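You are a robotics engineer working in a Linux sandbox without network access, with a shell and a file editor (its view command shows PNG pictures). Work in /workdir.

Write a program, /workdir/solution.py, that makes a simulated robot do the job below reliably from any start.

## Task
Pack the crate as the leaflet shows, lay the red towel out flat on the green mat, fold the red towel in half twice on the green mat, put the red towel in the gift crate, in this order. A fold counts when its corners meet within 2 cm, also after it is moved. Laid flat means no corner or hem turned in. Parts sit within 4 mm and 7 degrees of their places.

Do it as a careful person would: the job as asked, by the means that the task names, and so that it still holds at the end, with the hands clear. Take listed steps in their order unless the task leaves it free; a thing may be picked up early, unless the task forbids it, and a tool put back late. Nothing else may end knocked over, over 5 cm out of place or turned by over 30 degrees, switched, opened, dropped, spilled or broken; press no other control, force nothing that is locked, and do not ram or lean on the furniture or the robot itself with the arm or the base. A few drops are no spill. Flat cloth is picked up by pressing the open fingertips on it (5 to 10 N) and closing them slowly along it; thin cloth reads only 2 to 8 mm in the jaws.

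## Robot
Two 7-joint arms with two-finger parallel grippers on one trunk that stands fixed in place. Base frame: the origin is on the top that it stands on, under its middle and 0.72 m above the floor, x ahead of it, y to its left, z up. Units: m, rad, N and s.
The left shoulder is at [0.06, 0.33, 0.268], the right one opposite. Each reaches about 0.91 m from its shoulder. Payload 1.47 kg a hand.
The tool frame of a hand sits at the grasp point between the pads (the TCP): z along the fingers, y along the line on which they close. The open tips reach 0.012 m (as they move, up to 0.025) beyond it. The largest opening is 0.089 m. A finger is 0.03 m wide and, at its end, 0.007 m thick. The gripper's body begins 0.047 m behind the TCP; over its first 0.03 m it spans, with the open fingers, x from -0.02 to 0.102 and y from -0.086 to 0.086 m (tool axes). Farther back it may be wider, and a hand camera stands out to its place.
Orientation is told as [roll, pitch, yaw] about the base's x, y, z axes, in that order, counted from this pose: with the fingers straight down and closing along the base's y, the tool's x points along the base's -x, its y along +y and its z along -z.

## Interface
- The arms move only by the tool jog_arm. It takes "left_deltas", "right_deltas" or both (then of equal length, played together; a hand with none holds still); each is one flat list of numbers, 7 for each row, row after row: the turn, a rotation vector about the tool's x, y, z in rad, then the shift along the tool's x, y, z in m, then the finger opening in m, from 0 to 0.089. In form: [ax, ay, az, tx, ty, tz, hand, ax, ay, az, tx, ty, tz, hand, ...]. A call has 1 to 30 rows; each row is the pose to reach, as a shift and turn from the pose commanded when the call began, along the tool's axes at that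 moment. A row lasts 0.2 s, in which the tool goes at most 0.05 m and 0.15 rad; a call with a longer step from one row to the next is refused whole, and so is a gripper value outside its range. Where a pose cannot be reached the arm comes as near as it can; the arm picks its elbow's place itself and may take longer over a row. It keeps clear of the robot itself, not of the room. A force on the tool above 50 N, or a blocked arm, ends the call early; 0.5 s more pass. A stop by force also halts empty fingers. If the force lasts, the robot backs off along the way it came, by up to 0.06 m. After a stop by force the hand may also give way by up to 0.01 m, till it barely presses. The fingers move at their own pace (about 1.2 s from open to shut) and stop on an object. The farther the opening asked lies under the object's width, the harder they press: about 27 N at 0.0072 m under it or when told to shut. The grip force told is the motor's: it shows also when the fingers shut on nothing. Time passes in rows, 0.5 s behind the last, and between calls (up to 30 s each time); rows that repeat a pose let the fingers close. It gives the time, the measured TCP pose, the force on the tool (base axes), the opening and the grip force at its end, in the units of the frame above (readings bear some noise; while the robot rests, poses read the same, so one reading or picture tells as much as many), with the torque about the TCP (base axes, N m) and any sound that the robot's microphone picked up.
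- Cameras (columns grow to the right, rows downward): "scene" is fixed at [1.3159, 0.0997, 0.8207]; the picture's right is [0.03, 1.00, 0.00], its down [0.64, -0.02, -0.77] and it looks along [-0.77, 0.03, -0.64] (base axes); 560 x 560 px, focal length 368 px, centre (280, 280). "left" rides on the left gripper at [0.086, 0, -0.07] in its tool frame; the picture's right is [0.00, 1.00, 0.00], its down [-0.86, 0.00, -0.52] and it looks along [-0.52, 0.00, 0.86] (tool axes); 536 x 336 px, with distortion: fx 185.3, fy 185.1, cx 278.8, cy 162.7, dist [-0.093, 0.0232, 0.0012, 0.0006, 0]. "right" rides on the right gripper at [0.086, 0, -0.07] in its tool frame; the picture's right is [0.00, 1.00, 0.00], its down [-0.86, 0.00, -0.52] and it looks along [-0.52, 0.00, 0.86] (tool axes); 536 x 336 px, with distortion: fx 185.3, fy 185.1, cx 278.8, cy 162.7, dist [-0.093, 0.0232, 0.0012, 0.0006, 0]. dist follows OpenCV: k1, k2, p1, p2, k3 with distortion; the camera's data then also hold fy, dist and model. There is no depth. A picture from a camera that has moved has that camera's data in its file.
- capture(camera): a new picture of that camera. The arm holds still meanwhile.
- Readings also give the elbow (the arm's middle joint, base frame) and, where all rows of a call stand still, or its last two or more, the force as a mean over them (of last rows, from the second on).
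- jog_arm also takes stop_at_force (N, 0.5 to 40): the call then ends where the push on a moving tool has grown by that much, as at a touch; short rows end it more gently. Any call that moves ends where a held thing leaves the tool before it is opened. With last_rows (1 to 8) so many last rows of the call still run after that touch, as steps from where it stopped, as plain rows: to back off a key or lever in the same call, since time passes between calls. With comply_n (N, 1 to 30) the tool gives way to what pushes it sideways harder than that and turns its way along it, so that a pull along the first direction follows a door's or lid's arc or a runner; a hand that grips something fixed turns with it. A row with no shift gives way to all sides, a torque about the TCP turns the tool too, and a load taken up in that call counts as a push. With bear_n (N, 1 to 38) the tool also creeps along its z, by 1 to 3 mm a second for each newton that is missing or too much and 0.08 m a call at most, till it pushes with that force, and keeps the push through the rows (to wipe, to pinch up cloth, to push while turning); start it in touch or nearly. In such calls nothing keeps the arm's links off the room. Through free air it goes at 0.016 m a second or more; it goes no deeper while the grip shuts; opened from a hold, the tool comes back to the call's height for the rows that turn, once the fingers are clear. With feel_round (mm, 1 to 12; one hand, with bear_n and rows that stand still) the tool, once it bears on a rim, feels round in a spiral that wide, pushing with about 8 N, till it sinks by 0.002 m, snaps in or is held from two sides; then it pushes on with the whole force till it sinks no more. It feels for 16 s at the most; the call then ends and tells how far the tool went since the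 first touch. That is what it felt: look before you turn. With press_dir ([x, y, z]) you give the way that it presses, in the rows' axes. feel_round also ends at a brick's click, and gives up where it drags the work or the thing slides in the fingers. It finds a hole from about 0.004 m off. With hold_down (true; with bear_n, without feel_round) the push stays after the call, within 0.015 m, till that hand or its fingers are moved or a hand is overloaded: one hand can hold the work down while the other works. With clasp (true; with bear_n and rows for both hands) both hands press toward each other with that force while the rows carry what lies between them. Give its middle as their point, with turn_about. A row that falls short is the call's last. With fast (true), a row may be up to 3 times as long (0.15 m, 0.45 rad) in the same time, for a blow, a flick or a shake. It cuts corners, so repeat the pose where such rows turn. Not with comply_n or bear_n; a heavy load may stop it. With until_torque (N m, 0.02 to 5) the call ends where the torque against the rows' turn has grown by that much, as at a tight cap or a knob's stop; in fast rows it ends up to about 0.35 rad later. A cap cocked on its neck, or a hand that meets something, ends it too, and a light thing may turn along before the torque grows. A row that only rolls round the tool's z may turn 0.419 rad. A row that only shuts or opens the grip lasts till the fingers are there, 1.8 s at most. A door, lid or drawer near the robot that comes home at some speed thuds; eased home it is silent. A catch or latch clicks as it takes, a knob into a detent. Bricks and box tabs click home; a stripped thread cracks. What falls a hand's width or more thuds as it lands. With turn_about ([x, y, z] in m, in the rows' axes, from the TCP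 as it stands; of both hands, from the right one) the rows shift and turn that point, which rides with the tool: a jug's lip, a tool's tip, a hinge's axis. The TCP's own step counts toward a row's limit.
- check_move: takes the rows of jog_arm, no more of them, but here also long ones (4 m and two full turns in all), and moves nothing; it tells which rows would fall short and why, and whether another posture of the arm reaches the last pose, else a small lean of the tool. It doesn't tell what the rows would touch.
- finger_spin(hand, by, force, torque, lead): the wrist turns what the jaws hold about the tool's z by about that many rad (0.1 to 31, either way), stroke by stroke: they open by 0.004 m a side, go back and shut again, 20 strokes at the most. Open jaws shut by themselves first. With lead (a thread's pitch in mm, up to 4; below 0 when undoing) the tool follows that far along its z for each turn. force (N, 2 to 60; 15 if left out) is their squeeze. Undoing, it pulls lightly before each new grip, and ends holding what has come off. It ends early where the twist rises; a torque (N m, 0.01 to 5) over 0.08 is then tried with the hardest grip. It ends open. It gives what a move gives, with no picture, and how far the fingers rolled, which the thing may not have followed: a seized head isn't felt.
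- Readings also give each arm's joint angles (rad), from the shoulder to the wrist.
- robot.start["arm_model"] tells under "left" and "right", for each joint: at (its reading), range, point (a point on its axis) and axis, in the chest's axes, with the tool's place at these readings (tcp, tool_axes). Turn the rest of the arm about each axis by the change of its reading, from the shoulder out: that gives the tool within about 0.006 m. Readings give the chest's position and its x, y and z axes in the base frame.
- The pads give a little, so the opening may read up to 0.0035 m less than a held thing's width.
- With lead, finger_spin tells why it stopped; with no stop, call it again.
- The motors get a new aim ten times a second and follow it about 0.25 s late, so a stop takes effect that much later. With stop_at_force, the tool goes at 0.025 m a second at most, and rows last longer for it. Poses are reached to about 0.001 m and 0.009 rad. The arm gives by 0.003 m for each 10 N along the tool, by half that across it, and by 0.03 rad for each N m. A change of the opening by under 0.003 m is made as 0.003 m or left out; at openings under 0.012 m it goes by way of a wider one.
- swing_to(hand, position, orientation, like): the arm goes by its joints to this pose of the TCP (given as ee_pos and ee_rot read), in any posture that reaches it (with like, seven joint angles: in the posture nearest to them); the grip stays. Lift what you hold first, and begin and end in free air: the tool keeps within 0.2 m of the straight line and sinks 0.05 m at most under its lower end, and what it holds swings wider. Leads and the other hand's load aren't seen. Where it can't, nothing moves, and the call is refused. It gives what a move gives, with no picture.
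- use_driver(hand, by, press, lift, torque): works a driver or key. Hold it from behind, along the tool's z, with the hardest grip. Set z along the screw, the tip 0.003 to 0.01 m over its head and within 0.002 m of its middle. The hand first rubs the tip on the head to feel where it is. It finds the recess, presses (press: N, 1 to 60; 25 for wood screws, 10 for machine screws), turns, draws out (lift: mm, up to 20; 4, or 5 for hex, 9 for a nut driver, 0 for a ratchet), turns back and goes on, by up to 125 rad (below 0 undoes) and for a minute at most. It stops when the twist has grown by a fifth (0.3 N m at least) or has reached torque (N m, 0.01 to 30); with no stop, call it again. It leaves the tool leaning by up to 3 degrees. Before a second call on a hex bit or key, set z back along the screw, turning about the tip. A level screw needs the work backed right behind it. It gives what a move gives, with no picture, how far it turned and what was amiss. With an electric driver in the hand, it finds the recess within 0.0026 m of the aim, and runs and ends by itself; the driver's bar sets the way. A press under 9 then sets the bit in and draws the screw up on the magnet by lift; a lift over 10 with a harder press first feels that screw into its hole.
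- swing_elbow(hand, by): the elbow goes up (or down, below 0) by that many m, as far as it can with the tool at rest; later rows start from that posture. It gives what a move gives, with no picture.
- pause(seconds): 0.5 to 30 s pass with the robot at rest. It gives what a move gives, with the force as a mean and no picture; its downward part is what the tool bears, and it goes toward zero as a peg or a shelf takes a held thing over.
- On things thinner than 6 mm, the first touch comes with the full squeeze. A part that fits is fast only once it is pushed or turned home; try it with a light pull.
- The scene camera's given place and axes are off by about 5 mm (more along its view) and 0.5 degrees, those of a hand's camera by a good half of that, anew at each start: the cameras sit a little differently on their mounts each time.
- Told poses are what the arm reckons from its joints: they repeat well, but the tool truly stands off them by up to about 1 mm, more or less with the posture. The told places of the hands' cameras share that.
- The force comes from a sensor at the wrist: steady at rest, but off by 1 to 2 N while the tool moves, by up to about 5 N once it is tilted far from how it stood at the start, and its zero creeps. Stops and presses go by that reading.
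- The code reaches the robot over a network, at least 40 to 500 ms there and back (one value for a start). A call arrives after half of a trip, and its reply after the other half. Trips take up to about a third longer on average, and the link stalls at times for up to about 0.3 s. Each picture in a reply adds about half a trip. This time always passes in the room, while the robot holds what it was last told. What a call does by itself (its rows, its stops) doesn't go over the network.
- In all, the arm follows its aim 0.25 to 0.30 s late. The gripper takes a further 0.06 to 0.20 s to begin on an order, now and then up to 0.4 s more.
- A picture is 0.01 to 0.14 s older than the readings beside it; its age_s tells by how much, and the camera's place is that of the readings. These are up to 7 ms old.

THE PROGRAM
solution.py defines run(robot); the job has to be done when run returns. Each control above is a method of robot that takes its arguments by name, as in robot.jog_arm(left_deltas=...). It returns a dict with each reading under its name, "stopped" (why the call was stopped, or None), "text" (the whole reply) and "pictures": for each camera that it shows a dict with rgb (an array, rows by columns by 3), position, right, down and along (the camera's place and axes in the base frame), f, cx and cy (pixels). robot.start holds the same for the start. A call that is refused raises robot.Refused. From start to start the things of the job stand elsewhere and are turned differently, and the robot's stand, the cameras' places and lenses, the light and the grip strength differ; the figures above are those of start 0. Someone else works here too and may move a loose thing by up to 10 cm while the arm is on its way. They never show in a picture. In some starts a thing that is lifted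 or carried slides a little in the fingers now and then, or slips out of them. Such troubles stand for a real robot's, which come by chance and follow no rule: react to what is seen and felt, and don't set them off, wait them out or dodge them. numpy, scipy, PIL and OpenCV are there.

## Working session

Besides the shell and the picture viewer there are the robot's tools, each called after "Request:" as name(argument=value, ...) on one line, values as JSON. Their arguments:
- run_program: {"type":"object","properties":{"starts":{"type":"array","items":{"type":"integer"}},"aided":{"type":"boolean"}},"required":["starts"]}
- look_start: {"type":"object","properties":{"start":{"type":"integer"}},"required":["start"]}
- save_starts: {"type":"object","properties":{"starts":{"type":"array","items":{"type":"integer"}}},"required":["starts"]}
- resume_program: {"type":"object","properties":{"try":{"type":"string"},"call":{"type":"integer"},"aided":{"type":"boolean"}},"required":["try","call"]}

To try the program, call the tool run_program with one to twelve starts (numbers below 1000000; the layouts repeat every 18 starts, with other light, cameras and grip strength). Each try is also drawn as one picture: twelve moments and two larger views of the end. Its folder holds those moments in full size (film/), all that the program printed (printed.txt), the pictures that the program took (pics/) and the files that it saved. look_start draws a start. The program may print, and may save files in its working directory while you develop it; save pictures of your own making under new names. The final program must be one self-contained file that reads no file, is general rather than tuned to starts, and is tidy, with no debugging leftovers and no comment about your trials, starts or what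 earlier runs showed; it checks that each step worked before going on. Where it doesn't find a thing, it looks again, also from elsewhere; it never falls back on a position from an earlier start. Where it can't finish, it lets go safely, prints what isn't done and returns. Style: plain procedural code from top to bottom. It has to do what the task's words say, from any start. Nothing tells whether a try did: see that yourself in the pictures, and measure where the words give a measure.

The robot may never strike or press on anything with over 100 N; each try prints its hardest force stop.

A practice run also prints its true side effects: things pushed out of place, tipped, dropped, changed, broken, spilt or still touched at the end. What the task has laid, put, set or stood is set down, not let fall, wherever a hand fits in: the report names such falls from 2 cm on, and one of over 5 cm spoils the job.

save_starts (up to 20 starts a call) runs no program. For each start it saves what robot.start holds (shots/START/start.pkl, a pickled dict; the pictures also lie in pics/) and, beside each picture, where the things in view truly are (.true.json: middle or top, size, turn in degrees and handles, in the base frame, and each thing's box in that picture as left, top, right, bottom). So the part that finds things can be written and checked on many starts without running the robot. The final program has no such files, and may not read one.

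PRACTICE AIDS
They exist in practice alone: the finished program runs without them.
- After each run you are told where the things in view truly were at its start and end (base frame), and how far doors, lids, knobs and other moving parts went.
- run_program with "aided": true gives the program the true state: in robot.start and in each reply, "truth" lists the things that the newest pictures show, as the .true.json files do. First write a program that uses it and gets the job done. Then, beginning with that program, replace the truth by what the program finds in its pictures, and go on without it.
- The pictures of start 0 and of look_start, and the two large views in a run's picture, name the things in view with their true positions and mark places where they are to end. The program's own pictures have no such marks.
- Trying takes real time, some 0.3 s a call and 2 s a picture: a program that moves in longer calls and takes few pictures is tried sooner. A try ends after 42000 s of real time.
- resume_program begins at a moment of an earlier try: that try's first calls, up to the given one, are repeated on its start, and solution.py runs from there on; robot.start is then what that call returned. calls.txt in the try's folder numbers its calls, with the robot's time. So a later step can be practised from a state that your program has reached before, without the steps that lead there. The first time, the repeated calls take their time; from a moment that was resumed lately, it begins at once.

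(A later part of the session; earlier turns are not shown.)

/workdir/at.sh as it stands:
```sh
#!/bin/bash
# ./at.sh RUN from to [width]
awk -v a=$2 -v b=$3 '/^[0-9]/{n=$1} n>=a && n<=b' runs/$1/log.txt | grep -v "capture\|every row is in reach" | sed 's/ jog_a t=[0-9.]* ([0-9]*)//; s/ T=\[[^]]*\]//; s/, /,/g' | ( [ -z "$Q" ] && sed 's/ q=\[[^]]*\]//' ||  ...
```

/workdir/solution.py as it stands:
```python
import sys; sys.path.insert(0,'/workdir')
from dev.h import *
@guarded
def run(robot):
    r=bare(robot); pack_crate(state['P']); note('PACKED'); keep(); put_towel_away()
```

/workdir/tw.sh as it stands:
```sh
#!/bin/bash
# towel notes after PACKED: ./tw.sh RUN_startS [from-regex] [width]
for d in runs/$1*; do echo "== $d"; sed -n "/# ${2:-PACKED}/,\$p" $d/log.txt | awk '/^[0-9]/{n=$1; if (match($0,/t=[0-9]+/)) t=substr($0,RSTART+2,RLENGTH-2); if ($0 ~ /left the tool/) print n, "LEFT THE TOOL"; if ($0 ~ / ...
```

```bash
cd /workdir && ./tw.sh 115_start203 | grep -v " pair "; ./tw.sh 115_start202 | grep -v " pair "; ./at.sh 115_start200 438 447; ./at.sh 115_start200 460 464
```

```text
== runs/115_start203
  PACKED
166 416 map ((-63,-12,1) (4,-88,1) (-119,-25,34) (-182,40,1), 0.23, 0.061)
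169 420 map ((-63,-12,1) (4,-88,1) (-119,-25,34) (-182,40,1), 0.23, 0.061)
189 470 lowest (-134,22,424) 0.442 ((-186,43,633) (-133,35,414) (-230,-63,519) (-148,24,861), 0.14, 0.866)
199 493 taut 0.412 ((-38,79,216) (-290,-82,353) (-189,70,156) (-13,251,382), 0.28, 0.388)
204 503 laid ((-61,90,1) (-136,-233,11) (-198,20,1) (128,84,38), 0.51, 0.041)
212 521 map ((-61,90,1) (-136,-233,11) (-198,19,1) (138,104,41), 0.52, 0.044)
212 521 hem (-197,21,2) (147,113,2) False
239 586 taut 0.346 ((75,120,202) (-178,-93,183) (-204,-67,427) (60,173,429), 0.15, 0.433)
244 598 laid ((118,96,9) (-184,-16,1) (-137,-130,35) (181,-3,33), 0.64, 0.04)
251 614 map ((118,96,9) (-184,-16,1) (-145,-143,18) (181,3,40), 0.66, 0.043)
251 614 spread (2,-21,0) [0.3537 0.2007] 0.992 [0.0181 0.0167 0.0286 0.0039]
251 614 hem (-195,-3,2) (199,2,2) False
278 681 taut 0.425 ((38,156,276) (-200,-60,404) (-82,5,233) (119,215,451), 0.22, 0.454)
282 692 TROUBLE the towel could not be carried on ((152,53,4) (-133,-128,19) (-51,4,5) (252,28,83), 0.31, 0.086)
291 709 map ((152,54,4) (-102,-143,1) (-51,4,3) (269,-7,38), 0.36, 0.046)
294 713 map ((152,54,4) (-102,-143,1) (-51,4,3) (269,-7,38), 0.36, 0.046)
313 760 lowest (-122,18,420) 0.447 ((-114,38,411) (-237,-30,626) (-151,19,876) (-249,-62,507), 0.13, 0.879)
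322 778 taut 0.406 ((-300,-97,374) (-121,178,311) (-27,236,378) (-194,43,172), 0.2, 0.402)
329 791 laid ((-145,-245,34) (1,45,5) (114,69,33) (-194,1,1), 0.47, 0.055)
337 808 map ((-145,-245,33) (-2,43,6) (164,114,30) (-194,1,1), 0.48, 0.054)
344 820 map ((-113,-259,-2) (-3,41,5) (164,114,29) (-194,1,1), 0.51, 0.038)
347 824 map ((-113,-259,-2) (-3,41,5) (164,114,29) (-194,1,1), 0.51, 0.038)
367 878 lowest (-204,-32,423) 0.450 ((-169,29,592) (-205,-15,413) (-184,50,521) (-155,21,859), 0.14, 0.862)
378 903 taut 0.421 ((-46,139,173) (-291,-83,363) (-141,-3,240) (-7,260,371), 0.25, 0.404)
384 915 laid ((-82,152,1) (-136,-233,20) (-169,-33,1) (135,92,28), 0.49, 0.058)
389 926 map ((-82,152,1) (-136,-233,20) (-169,-33,1) (169,83,1), 0.54, 0.058)
389 926 hem (-125,-220,2) (-82,150,2) False
403 957 taut 0.372 ((79,166,401) (-215,-63,412) (-231,-33,237) (73,152,181), 0.16, 0.451)
409 970 laid ((198,-15,8) (-149,-129,20) (-210,-36,1) (139,109,20), 0.64, 0.057)
416 985 map ((196,-12,3) (-152,-128,6) (-210,-36,1) (139,109,20), 0.64, 0.037)
416 985 spread (5,-37,0) [0.3827 0.1819] 0.984 [0.0131 0.0243 0.0066 0.0056]
416 985 hem (-208,-35,2) (144,113,2) True
429 LEFT THE TOOL
443 1044 taut 0.364 ((161,94,90) (-202,-27,96) (-204,-22,329) (163,120,356), 0.11, 0.359)
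447 1055 laid ((184,180,0) (-210,167,1) (-206,-74,7) (191,-59,30), 0.92, 0.033)
454 1072 map ((184,180,0) (-210,167,1) (-201,-109,6) (194,-88,1), 1.0, 0.013)
454 1072 spread (-8,37,0) [0.393  0.2736] 1.0 [0.0061 0.0016 0.0056 0.0029]
454 1072 spread (-8,37,0) [0.393  0.2736] 1.0 [0.0061 0.0016 0.0056 0.0029]
454 1072 FLAT ((184,180,0) (-210,167,1) (-201,-109,6) (194,-88,1), 1.0, 0.013)
483 1143 map ((178,83,2) (-218,78,2) (-221,76,1) (175,83,1), 0.52, 0.01)
483 1143 folded (-18,18,0) [-0.0015 -0.0012] 0.99 399
483 1143 strip [1.3 1.3 1.4 1.5 1.6 1.6 1.7 1.9 2.  2.2 2.4 2.4]
488 1155 drawn ((175,83,4) (-215,78,2) (-221,76,1) (176,84,2), 0.52, 0.016)
491 1159 map ((175,83,4) (-215,78,2) (-221,76,1) (176,84,2), 0.52, 0.016)
491 1159 folded (-19,17,0) [-0.0017 -0.0026] 0.995 397
491 1159 strip [6.8 6.9 7.1 7.5 7.6 7.9 8.  8.2 8.3 8.3 8.7 8.8]
493 1162 hem (-20,85,0) (-20,87,0)
501 1179 tent ((157,97,5) (-191,96,2) (-198,95,1) (157,97,3), 0.48, 0.058)
502 1179 under 14.368395
519 1222 TROUBLE the right arm does not reach that far ((-144,78,6) (-150,122,2) (-155,118,1) (-155,99,1), 0.25, 0.032)
519 1222 FAILED Trouble(the right arm does not reach that far) [(run, 5), (put_towel_away, 2082), (fold_again, 2036), (drape, 1948)]
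== runs/115_start202
  PACKED
431 940 map ((-116,-3,3) (4,-54,1) (-155,-5,38) (-226,43,1), 0.23, 0.06)
434 943 map ((-116,-3,3) (4,-54,1) (-155,-5,38) (-226,43,1), 0.23, 0.06)
453 985 lowest (-154,64,422) 0.446 ((-206,33,626) (-152,65,416) (-167,-54,514) (-167,17,875), 0.13, 0.878)
462 1001 taut 0.417 ((-17,88,227) (-285,-76,353) (-207,84,156) (-19,244,362), 0.31, 0.389)
467 1010 laid ((-34,62,1) (-130,-227,9) (-197,27,1) (123,76,18), 0.49, 0.041)
472 1020 map ((-35,64,1) (-130,-227,9) (-198,26,1) (132,69,32), 0.51, 0.046)
472 1020 hem (-195,26,2) (171,86,2) False
493 1067 taut 0.351 ((66,106,210) (-187,-72,187) (-197,-58,399) (50,142,435), 0.15, 0.449)
498 1077 laid ((138,62,1) (-181,-27,1) (-134,-131,5) (161,-26,45), 0.54, 0.057)
505 1090 map ((139,61,1) (-181,-27,1) (-135,-134,1) (147,-26,38), 0.54, 0.055)
505 1090 spread (10,-29,0) [0.3354 0.1851] 0.96 [0.0157 0.0236 0.0287 0.0044]
505 1090 hem (-178,-25,2) (202,-7,2) False
520 LEFT THE TOOL
526 1146 TROUBLE the left hand did not get hold of the towel ((136,81,2) (-181,-27,1) (-135,-134,1) (151,-59,11), 0.55, 0.049)
533 1158 map ((137,81,2) (-181,-27,1) (-135,-134,1) (152,-58,11), 0.55, 0.049)
533 1158 spread (9,-26,0) [0.3375 0.1891] 0.953 [0.0068 0.0178 0.0204 0.012 ]
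533 1158 hem (-178,-25,2) (150,110,2) False
559 1217 taut 0.345 ((56,182,403) (-198,-60,407) (-170,-90,195) (76,160,190), 0.17, 0.432)
563 1225 laid ((180,6,8) (-134,-131,11) (-194,7,2) (161,107,24), 0.61, 0.042)
570 1237 map ((194,2,1) (-141,-130,3) (-194,7,2) (161,107,24), 0.61, 0.043)
570 1237 spread (8,-10,0) [0.3582 0.1977] 0.935 [0.0192 0.0075 0.0086 0.0023]
570 1237 hem (-130,-164,2) (209,0,2) False
595 1304 taut 0.357 ((73,187,408) (-199,-57,407) (-247,-63,258) (39,161,192), 0.14, 0.443)
599 1313 laid ((199,4,12) (-131,-128,12) (-184,-41,1) (125,121,21), 0.54, 0.049)
606 1324 map ((188,-4,1) (-140,-119,9) (-184,-41,1) (125,121,21), 0.58, 0.04)
606 1324 spread (4,-31,0) [0.3601 0.1877] 0.926 [0.0152 0.0036 0.0024 0.0136]
606 1324 hem (-204,-34,2) (134,126,2) False
630 1383 taut 0.354 ((109,112,190) (-215,-74,222) (-216,-60,399) (65,166,431), 0.2, 0.44)
636 1394 laid ((149,91,2) (-167,-78,1) (-150,-129,7) (183,-10,36), 0.55, 0.045)
643 1406 map ((149,91,2) (-165,-80,1) (-141,-129,4) (202,-23,29), 0.57, 0.039)
643 1406 spread (-4,-36,0) [0.3751 0.1742] 0.958 [0.0152 0.02   0.0051 0.0262]
643 1406 hem (-207,-79,2) (150,108,2) False
647 LEFT THE TOOL
667 1466 taut 0.382 ((85,192,398) (-177,-54,406) (-182,-93,231) (69,191,222), 0.16, 0.434)
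672 1477 laid ((212,5,5) (-113,-136,9) (-168,-67,2) (181,97,7), 0.49, 0.046)
679 1489 map ((173,22,2) (-110,-144,14) (-168,-68,1) (181,97,7), 0.52, 0.039)
679 1489 spread (25,-41,0) [0.3917 0.1501] 0.973 [0.0026 0.0079 0.0045 0.0076]
679 1489 hem (-178,-59,2) (181,99,2) True
704 1539 taut 0.37 ((158,99,95) (-194,-35,124) (-205,-20,334) (154,124,323), 0.1, 0.353)
709 1549 laid ((167,173,1) (-215,127,10) (-203,-75,15) (174,-55,3), 0.84, 0.034)
716 1563 map ((167,173,1) (-215,127,10) (-206,-77,3) (172,-41,3), 0.88, 0.018)
716 1563 spread (-17,38,0) [0.3918 0.2399] 0.998 [0.0079 0.0037 0.0049 0.0147]
716 1563 spread (-17,38,0) [0.3918 0.2399] 0.998 [0.0079 0.0037 0.0049 0.0147]
722 1575 smoothed left (185,-100,0) ((167,173,1) (-215,127,10) (-198,-133,8) (176,-79,16), 0.99, 0.019)
728 1587 smoothed right (-193,-132,0) ((167,173,1) (-215,127,10) (-198,-135,8) (176,-79,16), 0.99, 0.019)
732 1594 map ((167,173,1) (-215,127,10) (-198,-135,8) (176,-79,16), 0.99, 0.019)
732 1594 spread (-15,20,0) [0.3916 0.2743] 0.998 [0.0168 0.0049 0.0063 0.0136]
732 1594 spread (-15,20,0) [0.3916 0.2743] 0.998 [0.0168 0.0049 0.0063 0.0136]
738 1607 smoothed left (186,-100,0) ((167,173,1) (-215,127,10) (-198,-135,8) (181,-89,20), 1.0, 0.023)
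744 1619 smoothed right (-192,-134,0) ((167,173,1) (-215,127,10) (-198,-135,8) (181,-89,20), 1.0, 0.023)
748 1626 map ((167,173,1) (-215,127,10) (-198,-135,8) (181,-89,20), 1.0, 0.023)
748 1626 spread (-15,20,0) [0.3921 0.2748] 0.999 [0.0094 0.004  0.0056 0.0138]
748 1626 spread (-15,20,0) [0.3921 0.2748] 0.999 [0.0094 0.004  0.0056 0.0138]
751 1630 map ((167,173,1) (-215,127,10) (-198,-135,8) (181,-89,20), 1.0, 0.023)
772 1679 lowest (-152,53,402) 0.465 ((-155,48,399) (-218,-5,641) (-156,17,876) (-234,-28,499), 0.1, 0.879)
782 1700 taut 0.416 ((-288,-58,346) (-39,158,215) (-20,241,376) (-180,43,210), 0.21, 0.379)
787 1709 laid ((-134,-212,0) (-36,121,8) (120,76,30) (-150,-17,19), 0.41, 0.033)
795 1726 map ((-134,-212,0) (-36,121,8) (164,114,9) (-150,-18,19), 0.41, 0.035)
801 1737 map ((-125,-224,12) (-36,121,8) (165,114,9) (-150,-18,19), 0.44, 0.036)
804 1740 map ((-125,-224,12) (-36,121,8) (165,114,9) (-150,-18,19), 0.44, 0.036)
825 1789 lowest (-129,-15,420) 0.446 ((-167,36,643) (-129,-14,416) (-233,92,495) (-167,17,871), 0.15, 0.874)
834 1810 taut 0.407 ((-112,157,190) (-275,-63,369) (-195,42,190) (-26,236,364), 0.19, 0.409)
841 1823 laid ((-76,120,7) (-119,-213,23) (-174,-12,1) (116,70,20), 0.51, 0.062)
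846 1832 map ((-62,118,8) (-120,-212,23) (-174,-12,1) (154,49,16), 0.53, 0.063)
850 1841 FAILED Trouble(the towel could not be laid flat) [(run, 5), (put_towel_away, 2079), (lay_out, 1923)]
# hem (-21,85,0) (-21,87,0)
439 l n=6 p=[0.3653,0.412,0.0645] r=[-0.009,-0.55,-2.372] F=[0.3,1.5,0.9] w=0.0449 g=0.1  ['stops so far: 1,the hardest at 50 N']
440 l n=6 p=[0.365,0.4121,0.0386] r=[-0.007,-0.548,-2.373] F=[0.4,1.6,0.8] w=0.0449 g=0.0 {'stop_at_force': 3.0} ['stops so far: 1,the hardest at 50 N']
441 l n=16 p=[0.3654,0.4123,0.0322] r=[-0.007,-0.548,-2.373] F=[0.1,1.5,2.8] w=0.0449 g=0.0 {'stop_at_force': 3.0} ['stops so far: 1,the hardest at 50 N',"stopped in row 
442 l n=10 p=[0.3668,0.413,0.0332] r=[0.003,-0.546,-2.368] F=[-0.3,0.5,6.8] w=0.0139 g=2.8 {'bear_n': 6.5,'press_dir': [np.float64(0.5226872289306582),np.float64(4.356792
443 l n=1 p=[0.3656,0.4132,0.0373] r=[0.002,-0.546,-2.368] F=[0.4,1.6,0.4] w=0.0124 g=0.0  ['stops so far: 1,the hardest at 50 N','stopped in row 1 (left hand): the held 
444 l n=1 p=[0.3656,0.4132,0.0373] r=[0.002,-0.546,-2.368] F=[0.4,1.5,0.5] w=0.0024 g=23.7  ['stops so far: 1,the hardest at 50 N']
445 l n=1 p=[0.365,0.4127,0.0473] r=[0.002,-0.546,-2.368] F=[0.4,1.8,0.4] w=0.0024 g=23.5  ['stops so far: 1,the hardest at 50 N']
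# gathered left (-20,71,0) 0.0024 23.5
446 l n=1 p=[0.3651,0.4138,0.0699] r=[0.002,-0.546,-2.368] F=[0.4,1.7,0.6] w=0.0024 g=24.1  ['stops so far: 1,the hardest at 50 N']
# tent ('(169,86,1) (-209,81,2) (-192,108,2) (153,98,7)',0.48,0.058)
# under -72.59563
460 l n=10 p=[0.3495,0.4213,0.0442] r=[0.176,-0.538,-2.137] F=[0.7,2.1,-0.4] w=0.0024 g=23.8  ['stops so far: 1,the hardest at 50 N']
460 r n=10 p=[0.2933,0.3111,0.0464] r=[0.159,0.347,-1.998] F=[-0.4,-0.3,-0.1] w=0.0029 g=23.8  ['stops so far: 1,the hardest at 50 N']
# drape 0.035 0.042 ('(-193,82,1) (-203,72,1) (-182,132,5) (-185,106,1)',0.26,0.045)
461 l n=6 p=[0.3193,0.4379,0.0408] r=[0.234,-0.53,-2.168] F=[0.7,2.2,-0.5] w=0.0024 g=24.2  ['stops so far: 1,the hardest at 50 N']
461 r n=6 p=[0.2636,0.3272,0.0431] r=[0.211,0.337,-1.988] F=[1.2,-1.3,3.0] w=0.0032 g=24.1  ['stops so far: 1,the hardest at 50 N']
# drape 0.0 0.038 ('(-187,80,1) (-194,77,1) (-148,129,3) (-153,104,1)',0.27,0.042)
462 l n=1 p=[0.3195,0.4378,0.0408] r=[0.232,-0.53,-2.169] F=[0.7,2.3,-0.4] w=0.0283 g=0.1  ['stops so far: 1,the hardest at 50 N']
462 r n=1 p=[0.2635,0.327,0.0441] r=[0.22,0.338,-1.984] F=[-0.8,0.1,-0.4] w=0.0281 g=0.1  ['stops so far: 1,the hardest at 50 N']
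463 l n=3 p=[0.3252,0.4756,0.0993] r=[0.234,-0.53,-2.168] F=[0.8,2.1,-0.6] w=0.0283 g=0.1  ['stops so far: 1,the hardest at 50 N']
463 r n=3 p=[0.2403,0.3111,0.1046] r=[0.211,0.337,-1.988] F=[-0.1,0.0,-0.2] w=0.0281 g=0.1  ['stops so far: 1,the hardest at 50 N']
464 r n=13 p=[0.2407,0.3118,0.1116] r=[0.211,0.337,-1.988] F=[-0.4,-0.7,-0.4] w=0.0281 g=0.0  ['right hand out of reach,approached as far as the arm can: row 1 (row 1: th
# TROUBLE the right arm does not reach that far ('(-187,80,1) (-194,77,1) (-148,129,3) (-152,103,1)',0.28,0.039)
# FAILED Trouble('the right arm does not reach that far') [('run',5),('put_towel_away',2082),('fold_again',2036),('drape',1948)]
```

```bash
cd /workdir && ./at.sh 115_start203 493 519 190 | grep -v "^5.. . n=1 " | sed "s/\['stops so.*//"; ls runs | sed 's/_start/:/' | tr '\n' ' ' | cut -c1-1800; ls *.md notes* 2>/dev/null
```

```text
# hem (-20,85,0) (-20,87,0)
494 l n=6 p=[0.3654,0.4136,0.0654] r=[-0.004,-0.545,-2.373] F=[-0.3,-1.3,1.8] w=0.0448 g=0.1  
495 l n=6 p=[0.3644,0.4137,0.0393] r=[-0.005,-0.543,-2.373] F=[-0.1,-1.3,1.8] w=0.0448 g=0.0 {'stop_at_force': 3.0} 
496 l n=16 p=[0.3645,0.4138,0.0313] r=[-0.004,-0.543,-2.373] F=[-0.5,-1.5,2.9] w=0.0448 g=0.3 {'stop_at_force': 3.0} 
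497 l n=10 p=[0.365,0.4139,0.0325] r=[-0.002,-0.55,-2.376] F=[-1.1,-0.1,5.6] w=0.0112 g=1.1 {'bear_n': 6.5,'press_dir': [np.float64(0.5226872289306581),np.float64(8.533285237698962e-17),np.f
498 l n=1 p=[0.3649,0.4138,0.0375] r=[0.0,-0.548,-2.375] F=[-0.2,-1.5,1.9] w=0.0112 g=0.0  
499 l n=1 p=[0.3654,0.4132,0.0376] r=[0.0,-0.55,-2.376] F=[-0.3,-1.6,1.8] w=0.0028 g=24.6  
# gathered left (-20,71,0) 0.0028 25.4
# tent ('(157,97,5) (-191,96,2) (-198,95,1) (157,97,3)',0.48,0.058)
# under 14.368395
503 r n=13 p=[0.2734,0.3271,0.0656] r=[-0.002,0.347,-2.37] F=[-0.4,-1.2,1.2] w=0.0496 g=0.0  
504 r n=6 p=[0.2734,0.3266,0.0369] r=[-0.002,0.348,-2.369] F=[-0.1,-1.2,1.2] w=0.0496 g=0.0 {'stop_at_force': 3.0} 
505 r n=16 p=[0.2736,0.327,0.0307] r=[-0.002,0.348,-2.369] F=[-0.3,-1.7,1.8] w=0.0496 g=0.1 {'stop_at_force': 3.0} 
506 r n=11 p=[0.2746,0.3272,0.0321] r=[-0.002,0.353,-2.374] F=[0.3,-2.2,6.3] w=0.0132 g=4.2 {'bear_n': 6.5,'press_dir': [np.float64(-0.3428978074554524),np.float64(-2.704899115495582e-17),np
# gathered right (-18,-32,0) 0.0036 24.6
510 l n=6 p=[0.4346,0.3774,0.1717] r=[0.0,-0.548,-2.051] F=[-0.3,-1.4,2.1] w=0.0028 g=24.8  
510 r n=6 p=[0.376,0.2658,0.1693] r=[0.002,0.351,-2.049] F=[-0.2,-1.2,0.9] w=0.0036 g=24.3  
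# drape 0.13 0.17 ('(-37,74,6) (-193,99,2) (-196,96,1) (-32,76,7)',0.19,0.17)
511 l n=5 p=[0.5177,0.3339,0.252] r=[-0.001,-0.548,-2.053] F=[-0.2,-1.4,2.3] w=0.0028 g=24.8  
511 r n=5 p=[0.4597,0.2228,0.2496] r=[0.0,0.349,-2.049] F=[-0.3,-1.0,0.5] w=0.0036 g=24.8  
512 pause t=1205.5 (12) l n=0 p=[0.5175,0.3342,0.2518] r=[0.0,-0.548,-2.051] F=[-0.4,-1.5,2.3] w=0.0028 g=24.8 {'seconds': 1.5} 
512 pause t=1205.5 (12) r n=0 p=[0.4598,0.2229,0.2497] r=[0.002,0.349,-2.049] F=[-0.1,-1.2,0.9] w=0.0036 g=24.6 {'seconds': 1.5} 
# drape 0.225 0.25 ('(-184,101,50) (-210,117,43) (-198,113,35) (-188,108,40)',0.08,0.251)
513 l n=2 p=[0.5227,0.3318,0.2213] r=[0.0,-0.548,-2.051] F=[-0.4,-1.6,2.4] w=0.0028 g=25.0  
513 r n=2 p=[0.4653,0.2201,0.2207] r=[0.001,0.351,-2.049] F=[-0.1,-1.2,0.8] w=0.0036 g=25.3  
# drape 0.23 0.22 ('(-185,99,21) (-212,113,13) (-199,111,5) (-189,106,10)',0.08,0.222)
514 l n=6 p=[0.4651,0.3618,0.1711] r=[0.0,-0.546,-2.051] F=[-0.3,-1.4,2.5] w=0.0028 g=25.0  
514 r n=6 p=[0.408,0.2497,0.1707] r=[0.001,0.351,-2.049] F=[-0.4,-1.1,1.0] w=0.0036 g=24.8  
# drape 0.165 0.17 ('(-167,91,1) (-215,122,1) (-206,111,1) (-207,104,2)',0.13,0.172)
515 l n=10 p=[0.3506,0.4217,0.0433] r=[0.171,-0.543,-2.14] F=[0.8,-2.3,4.2] w=0.0028 g=25.4  
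515 r n=10 p=[0.293,0.3097,0.0432] r=[0.159,0.344,-1.991] F=[0.0,-1.3,1.2] w=0.0036 g=25.1  
# drape 0.035 0.042 ('(-161,88,1) (-180,127,1) (-184,122,1) (-181,106,1)',0.24,0.046)
516 l n=6 p=[0.321,0.4377,0.0411] r=[0.239,-0.538,-2.174] F=[2.6,-3.0,8.4] w=0.0031 g=25.0  
516 r n=6 p=[0.2615,0.3251,0.0391] r=[0.213,0.342,-1.974] F=[-0.2,-1.0,2.3] w=0.0036 g=25.0  
# drape 0.0 0.038 ('(-145,77,7) (-150,121,2) (-155,118,1) (-155,99,1)',0.24,0.042)
518 l n=3 p=[0.3257,0.4753,0.0978] r=[0.229,-0.536,-2.169] F=[-0.1,-1.2,2.3] w=0.028 g=0.0  
518 r n=3 p=[0.2391,0.3098,0.1029] r=[0.213,0.342,-1.974] F=[-0.2,-1.4,1.0] w=0.0277 g=0.0  
519 r n=13 p=[0.2394,0.3097,0.1187] r=[0.213,0.342,-1.976] F=[0.0,-1.2,0.9] w=0.0277 g=0.1  ['right hand out of reach,approached as far as the arm can: row 1 (row 1: the arm would meet the o
# TROUBLE the right arm does not reach that far ('(-144,78,6) (-150,122,2) (-155,118,1) (-155,99,1)',0.25,0.032)
# FAILED Trouble('the right arm does not reach that far') [('run',5),('put_towel_away',2082),('fold_again',2036),('drape',1948)]
002:7 003:0 004:0 005:0 006:0 007:4 008:0 009:0 010:0 011:0 012:0 013:0 013:1 013:2 013:3 014:0 015:0 016:1 016:14 016:29 016:3 016:7 016:9 017:14 017:3 017:7 018:0 019:0 020:0 021:0 022:0 023:0 024:0 025:1 025:2 025:3 025:4 025:5 025:6 026:0 027:0 027:2 027:4 028:0 028:2 028:4 029:0 029:2 030:0 030:2 030:4 031:2 032:4 033:4 034:4 035:4 036:4 037:4 038:4 039:4 040:4 041:4 042:4 043:4 044:4 045:4 046:4 047:4 048:4 049:4 050:4 051:4 052:4 053:2 054:2 054:4 054:5 055:2 055:4 055:5 056:4 057:4 058:4 059:4 060:4 061:5 062:5 063:2 063:4 063:5 064:5 065:5 066:5 067:5 068:1 068:2 068:4 068:5 069:1 069:2 069:4 069:5 070:1 070:2 070:3 070:4 071:1 071:2 071:3 071:4 071:6 071:8 072:1 073:1 073:2 074:1 074:3 074:4 074:5 074:6 074:8 075:10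 075:12 075:13 075:15 075:16 075:9 076:13 077:13 078:13 079:13 080:13 081:13 082:13 083:13 084:13 085:13 086:13 087:13 088:13 089:13 090:13 091:13 092:13 093:13 094:13 095:13 096:13 097:13 098:13 099:13 100:13 101:13 102:13 103:13 104:13 105:13 106:13 107:13 108:13 109:13 110:13 111:13 112:100 112:101 112:102 112:103 112:104 112:105 112:106 112:107 112:108 112:109 112:110 112:115 113:120 113:121 113:122 113:123 113:124 113:125 114:126 114:133 115:200 115:201 115:202 115:203 
```

```bash
cd /workdir && for r in 081 082 083 084 085 086 087 088 089 090 091 092 093 094 095 096 097 098 099; do echo "== $r"; grep -h '^# \(variant\|folded\|FAILED\|tent\)' runs/${r}_start*/log.txt | cut -c3-190 | tail -4; done
```

```text
== 081
variant 0.04 0.026 0.25 0.0 0.025
folded (-109,7,0) [-0.0018 -0.0013] 0.981 [0.0071 0.0032 0.0078 0.0055] 88
== 082
variant 0.35 -0.008 0.009 0.045 0
== 083
variant 0.014 0.3 0.003 0.045 0
== 084
variant 0.014 0.0 -0.0225 0.045 0
FAILED Trouble('the towel could not be carried on') [('run', 18), ('drape', 1486), ('carry', 1108)]
== 085
variant 0.014 0.5 0.0 0.045 0
== 086
folded (-95,35,0) [-0.0027  0.005 ] 1.0 [0.0068 0.004  0.0072 0.0038] 21
== 087
tent ('(4,124,3) (6,126,1) (4,-96,1) (-1,-93,12)', 0.46, 0.062)
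folded (-66,-16,0) [ 0.0012 -0.0007] 0.995 14
== 088
== 089
tent ('(6,123,2) (6,127,1) (3,-98,1) (-1,-91,17)', 0.46, 0.061)
folded (-69,-10,0) [-0.0017  0.0035] 0.993 15
== 090
tent ('(4,127,3) (4,127,1) (4,-97,1) (0,-93,12)', 0.46, 0.059)
folded (-80,22,0) [-0.0032 -0.0008] 0.993 16
== 091
tent ('(4,128,3) (4,129,1) (3,-98,1) (-1,-95,12)', 0.47, 0.056)
folded (-78,23,0) [-0.0022  0.0042] 0.992 19
== 092
tent ('(4,127,3) (5,127,1) (3,-99,1) (-2,-95,12)', 0.46, 0.059)
folded (-82,28,0) [-0.0037  0.0035] 0.993 16
== 093
FAILED Trouble('the right arm could not go where it was sent') [('run', 7), ('pinch', 1102), ('gather', 1081), ('approach', 1056)]
== 094
tent ('(18,109,1) (-9,151,1) (-8,-117,5) (-1,-112,13)', 0.5, 0.057)
tent ('(24,82,1) (-9,151,1) (-5,-115,5) (6,-91,11)', 0.49, 0.074)
tent ('(23,59,1) (-9,151,1) (-6,-115,5) (5,-84,11)', 0.49, 0.059)
FAILED Trouble('the lower layer was not caught') [('run', 13), ('fold_again', 1577), ('pinch_open_end', 1564)]
== 095
tent ('(4,127,3) (4,127,1) (4,-97,1) (0,-93,12)', 0.46, 0.059)
folded (-82,27,0) [0.     0.0048] 0.97 17
== 096
folded (-107,31,0) [0.0001 0.0021] 0.997 278
tent ('(-6,153,1) (-26,173,1) (-8,-103,1) (-4,-85,14)', 0.5, 0.048)
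FAILED Trouble('the lower layer was not caught') [('run', 6), ('fold_again', 1571), ('pinch_open_end', 1557)]
== 097
folded (-118,21,0) [-0.0007 -0.0009] 1.0 272
folded (-119,20,0) [-0.0005 -0.0015] 0.999 272
tent ('(-10,136,2) (-11,137,1) (-4,-86,1) (-7,-82,10)', 0.46, 0.062)
folded (-80,26,0) [-0.0013  0.005 ] 0.989 18
== 098
folded (-123,24,0) [-0.001  -0.0005] 1.0 276
folded (-123,24,0) [-0.0015 -0.    ] 0.998 276
tent ('(-18,140,1) (-22,141,1) (-8,-82,1) (-12,-78,10)', 0.46, 0.062)
folded (-89,26,0) [-0.0022  0.0044] 0.993 13
== 099
FAILED Trouble('the towel could not be carried on') [('run', 6), ('fold_once', 1545), ('drape', 1494), ('carry', 1113)]
```

```bash
cd /workdir && for r in 082 083 086 088 101 102 103 104 105 106; do echo "== $r"; grep -h '^#' runs/${r}_start*/log.txt | grep -v "gathered\|towel (" | sed "s/'//g" | cut -c3-175 | (head -2; tail -4); done; python - <<'E'
import cv2,numpy as np,glob
ims=[]
for s in (200,201,203):
    fs=sorted(glob.glob(f'runs/115_start{s}/pics/*left.png'),key=lambda f:int(f.split('/')[-1].split('_')[0]))
    k=-4 if s==201 else -3
    ims.append(np.hstack([cv2.imread(f) for f in fs[k:][:3]]))
cv2.imwrite('viz/a.png',np.vstack(ims))
E
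```

```text
== 082
variant 0.35 -0.008 0.009 0.045 0
hangs ((25,-42,41) (-115,-7,1) (-19,-114,1) (35,-59,44), 0.16, 0.182)
== 083
variant 0.014 0.3 0.003 0.045 0
dragged ((-14,148,3) (-11,153,1) (-12,-121,1) (-18,-117,14), 0.52, 0.017)
== 086
drawn ((-13,150,3) (-11,153,1) (-12,-121,1) (-17,-117,14), 0.52, 0.017)
hem (-6,16,0) (-7,16,0)
== 088
[-0.4 -1.5  3.8]
[ 0.1 -1.3  3.6]
== 101
FAILED Trouble(a hand would come too near its own base) [(run, 32), (travel, 206), (play, 127)]
== 102
crest (33,7,0) (27,8,0)
variant pinch_edge(left,seen,out,-out,0.06,-0.015,0.0); note(held,rel()); look(left); drag(0.1,True)
== 103
crest (33,7,0) (27,8,0)
variant gather(left,seen-0.015*far,-out,0.05,toward=far); note(held,rel()); look(left); drag(0.1,False)
== 104
crest (33,7,0) (27,8,0)
variant gather(left,seen-0.035*far-0.005*out,-out,0.075,toward=far); note(held,rel()); look(left); drag(0.1,False)
== 105
held ((-148,89,1) (-144,98,6) (-155,97,4) (-157,95,3), 0.23, 0.042) 13
0.39 ((-98,78,1) (-96,88,7) (-107,83,4) (-109,81,3), 0.23, 0.053) 15
== 106
variant gather(left,seen-0.035*far-0.005*out,-out,0.075,toward=far); note(held,rel()); drag(P1)
held ((-148,87,1) (1,10,6) (-8,8,3) (-9,6,2), 12)
```

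View /workdir/viz/a.png

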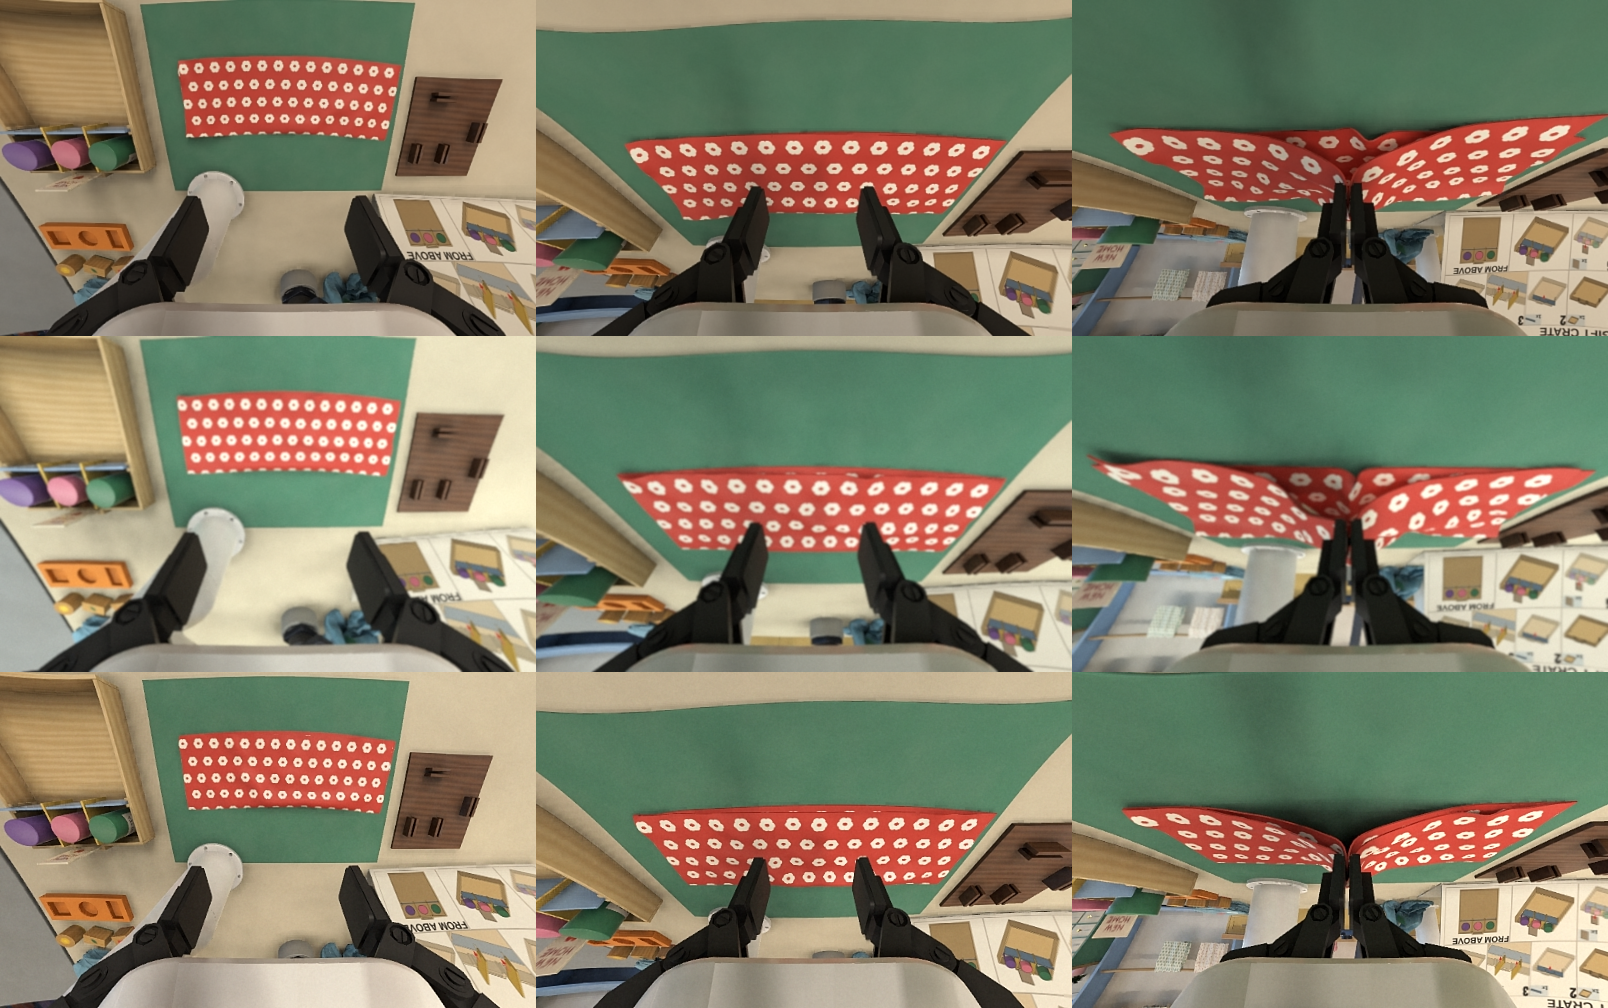

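```bash
cd /workdir && for d in $(grep -l -i "fold\|spread()" runs/0[0-7]*/solution.py runs/080*/solution.py | xargs -n1 dirname); do echo "== $d $(wc -l < $d/solution.py)"; grep -h '^#' $d/log.txt 2>/dev/null| sed "s/'//g" | cut -c3-150 | tail -1; done
```

```text
== runs/040_start4 15
towel ((-213,114,1) (-180,103,8) (-173,-125,19) (-172,-136,4), 0.47, 0.026)
== runs/041_start4 14
FAILED Trouble(the right arm could not go where it was sent) [(run, 6), (pinch, 908), (travel, 188)]
== runs/042_start4 14
fold ((-24,165,2) (-29,168,1) (-18,-112,1) (-25,-103,23), 0.51, 0.026)
== runs/043_start4 16
towel ((-7,17,4) (-72,-91,1) (-28,-57,1) (-37,-46,28), 0.3, 0.033)
== runs/044_start4 15
towel ((-24,165,2) (-29,168,1) (6,-45,2) (-92,71,18), 0.35, 0.036)
== runs/046_start4 23
towel ((-33,-39,2) (-171,37,1) (-89,-86,1) (-37,-53,17), 0.3, 0.039)
== runs/047_start4 24
towel ((-180,7,3) (-185,42,1) (-95,-103,1) (-88,-87,1), 0.2, 0.056)
== runs/049_start4 26
towel ((-26,-28,1) (-20,-44,1) (-18,-47,2) (-30,-44,16), 0.25, 0.036)
== runs/050_start4 15
59
== runs/056_start4 21
towel ((457,40,3) (458,11,3) (451,-8,3) (450,6,23), 0.25, 0.041)
== runs/057_start4 21
towel ((358,158,3) (427,25,3) (484,8,8) (477,8,24), 0.27, 0.057)
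== runs/058_start4 19
towel ((472,17,9) (486,8,3) (490,8,21) (491,16,21), 0.21, 0.052)
== runs/059_start4 19
towel ((449,52,3) (460,-18,3) (443,-41,3) (431,-37,10), 0.22, 0.057)
== runs/060_start4 9
towel ((472,14,3) (483,-1,3) (489,3,5) (489,13,5), 0.22, 0.042)
== runs/074_start1 8
FAILED Trouble(the towel could not be laid flat) [(run, 6), (lay_out, 1447)]
== runs/074_start3 8
FAILED Trouble(the towel could not be laid flat) [(run, 6), (lay_out, 1447)]
== runs/074_start4 8
FAILED Trouble(the towel could not be laid flat) [(run, 6), (lay_out, 1447)]
== runs/074_start5 8
FAILED Trouble(the towel could not be laid flat) [(run, 6), (lay_out, 1447)]
== runs/074_start6 8
FAILED Trouble(the towel could not be laid flat) [(run, 6), (lay_out, 1447)]
== runs/074_start8 8
FAILED Trouble(the towel could not be laid flat) [(run, 6), (lay_out, 1447)]
== runs/075_start10 10
FAILED Trouble(the towel could not be laid flat) [(run, 8), (lay_out, 1422)]
== runs/075_start12 10
FAILED Trouble(the right arm could not go where it was sent) [(run, 8), (lay_out, 1421), (put_down, 1141), (drag_out, 1153)]
== runs/075_start13 10
FAILED KeyError(stop) [(run, 8), (lay_out, 1409)]
== runs/075_start15 10
FAILED Trouble(the towel could not be laid flat) [(run, 8), (lay_out, 1422)]
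== runs/075_start16 10
FAILED Trouble(the towel could not be laid flat) [(run, 8), (lay_out, 1422)]
== runs/075_start9 10
FAILED Trouble(the towel could not be laid flat) [(run, 8), (lay_out, 1422)]
== runs/078_start13 7
FAILED Trouble(the towel could not be laid flat) [(run, 6), (lay_out, 1462)]
== runs/079_start13 7
FAILED Trouble(a hand would come too near its own base) [(run, 7), (fold_again, 1530), (drape, 1490), (carry, 1110)]
== runs/080_start13 15
folded (-119,4,0) [-0.0021  0.0005] 0.993 [0.0141 0.0024 0.0054 0.0062] 51
```

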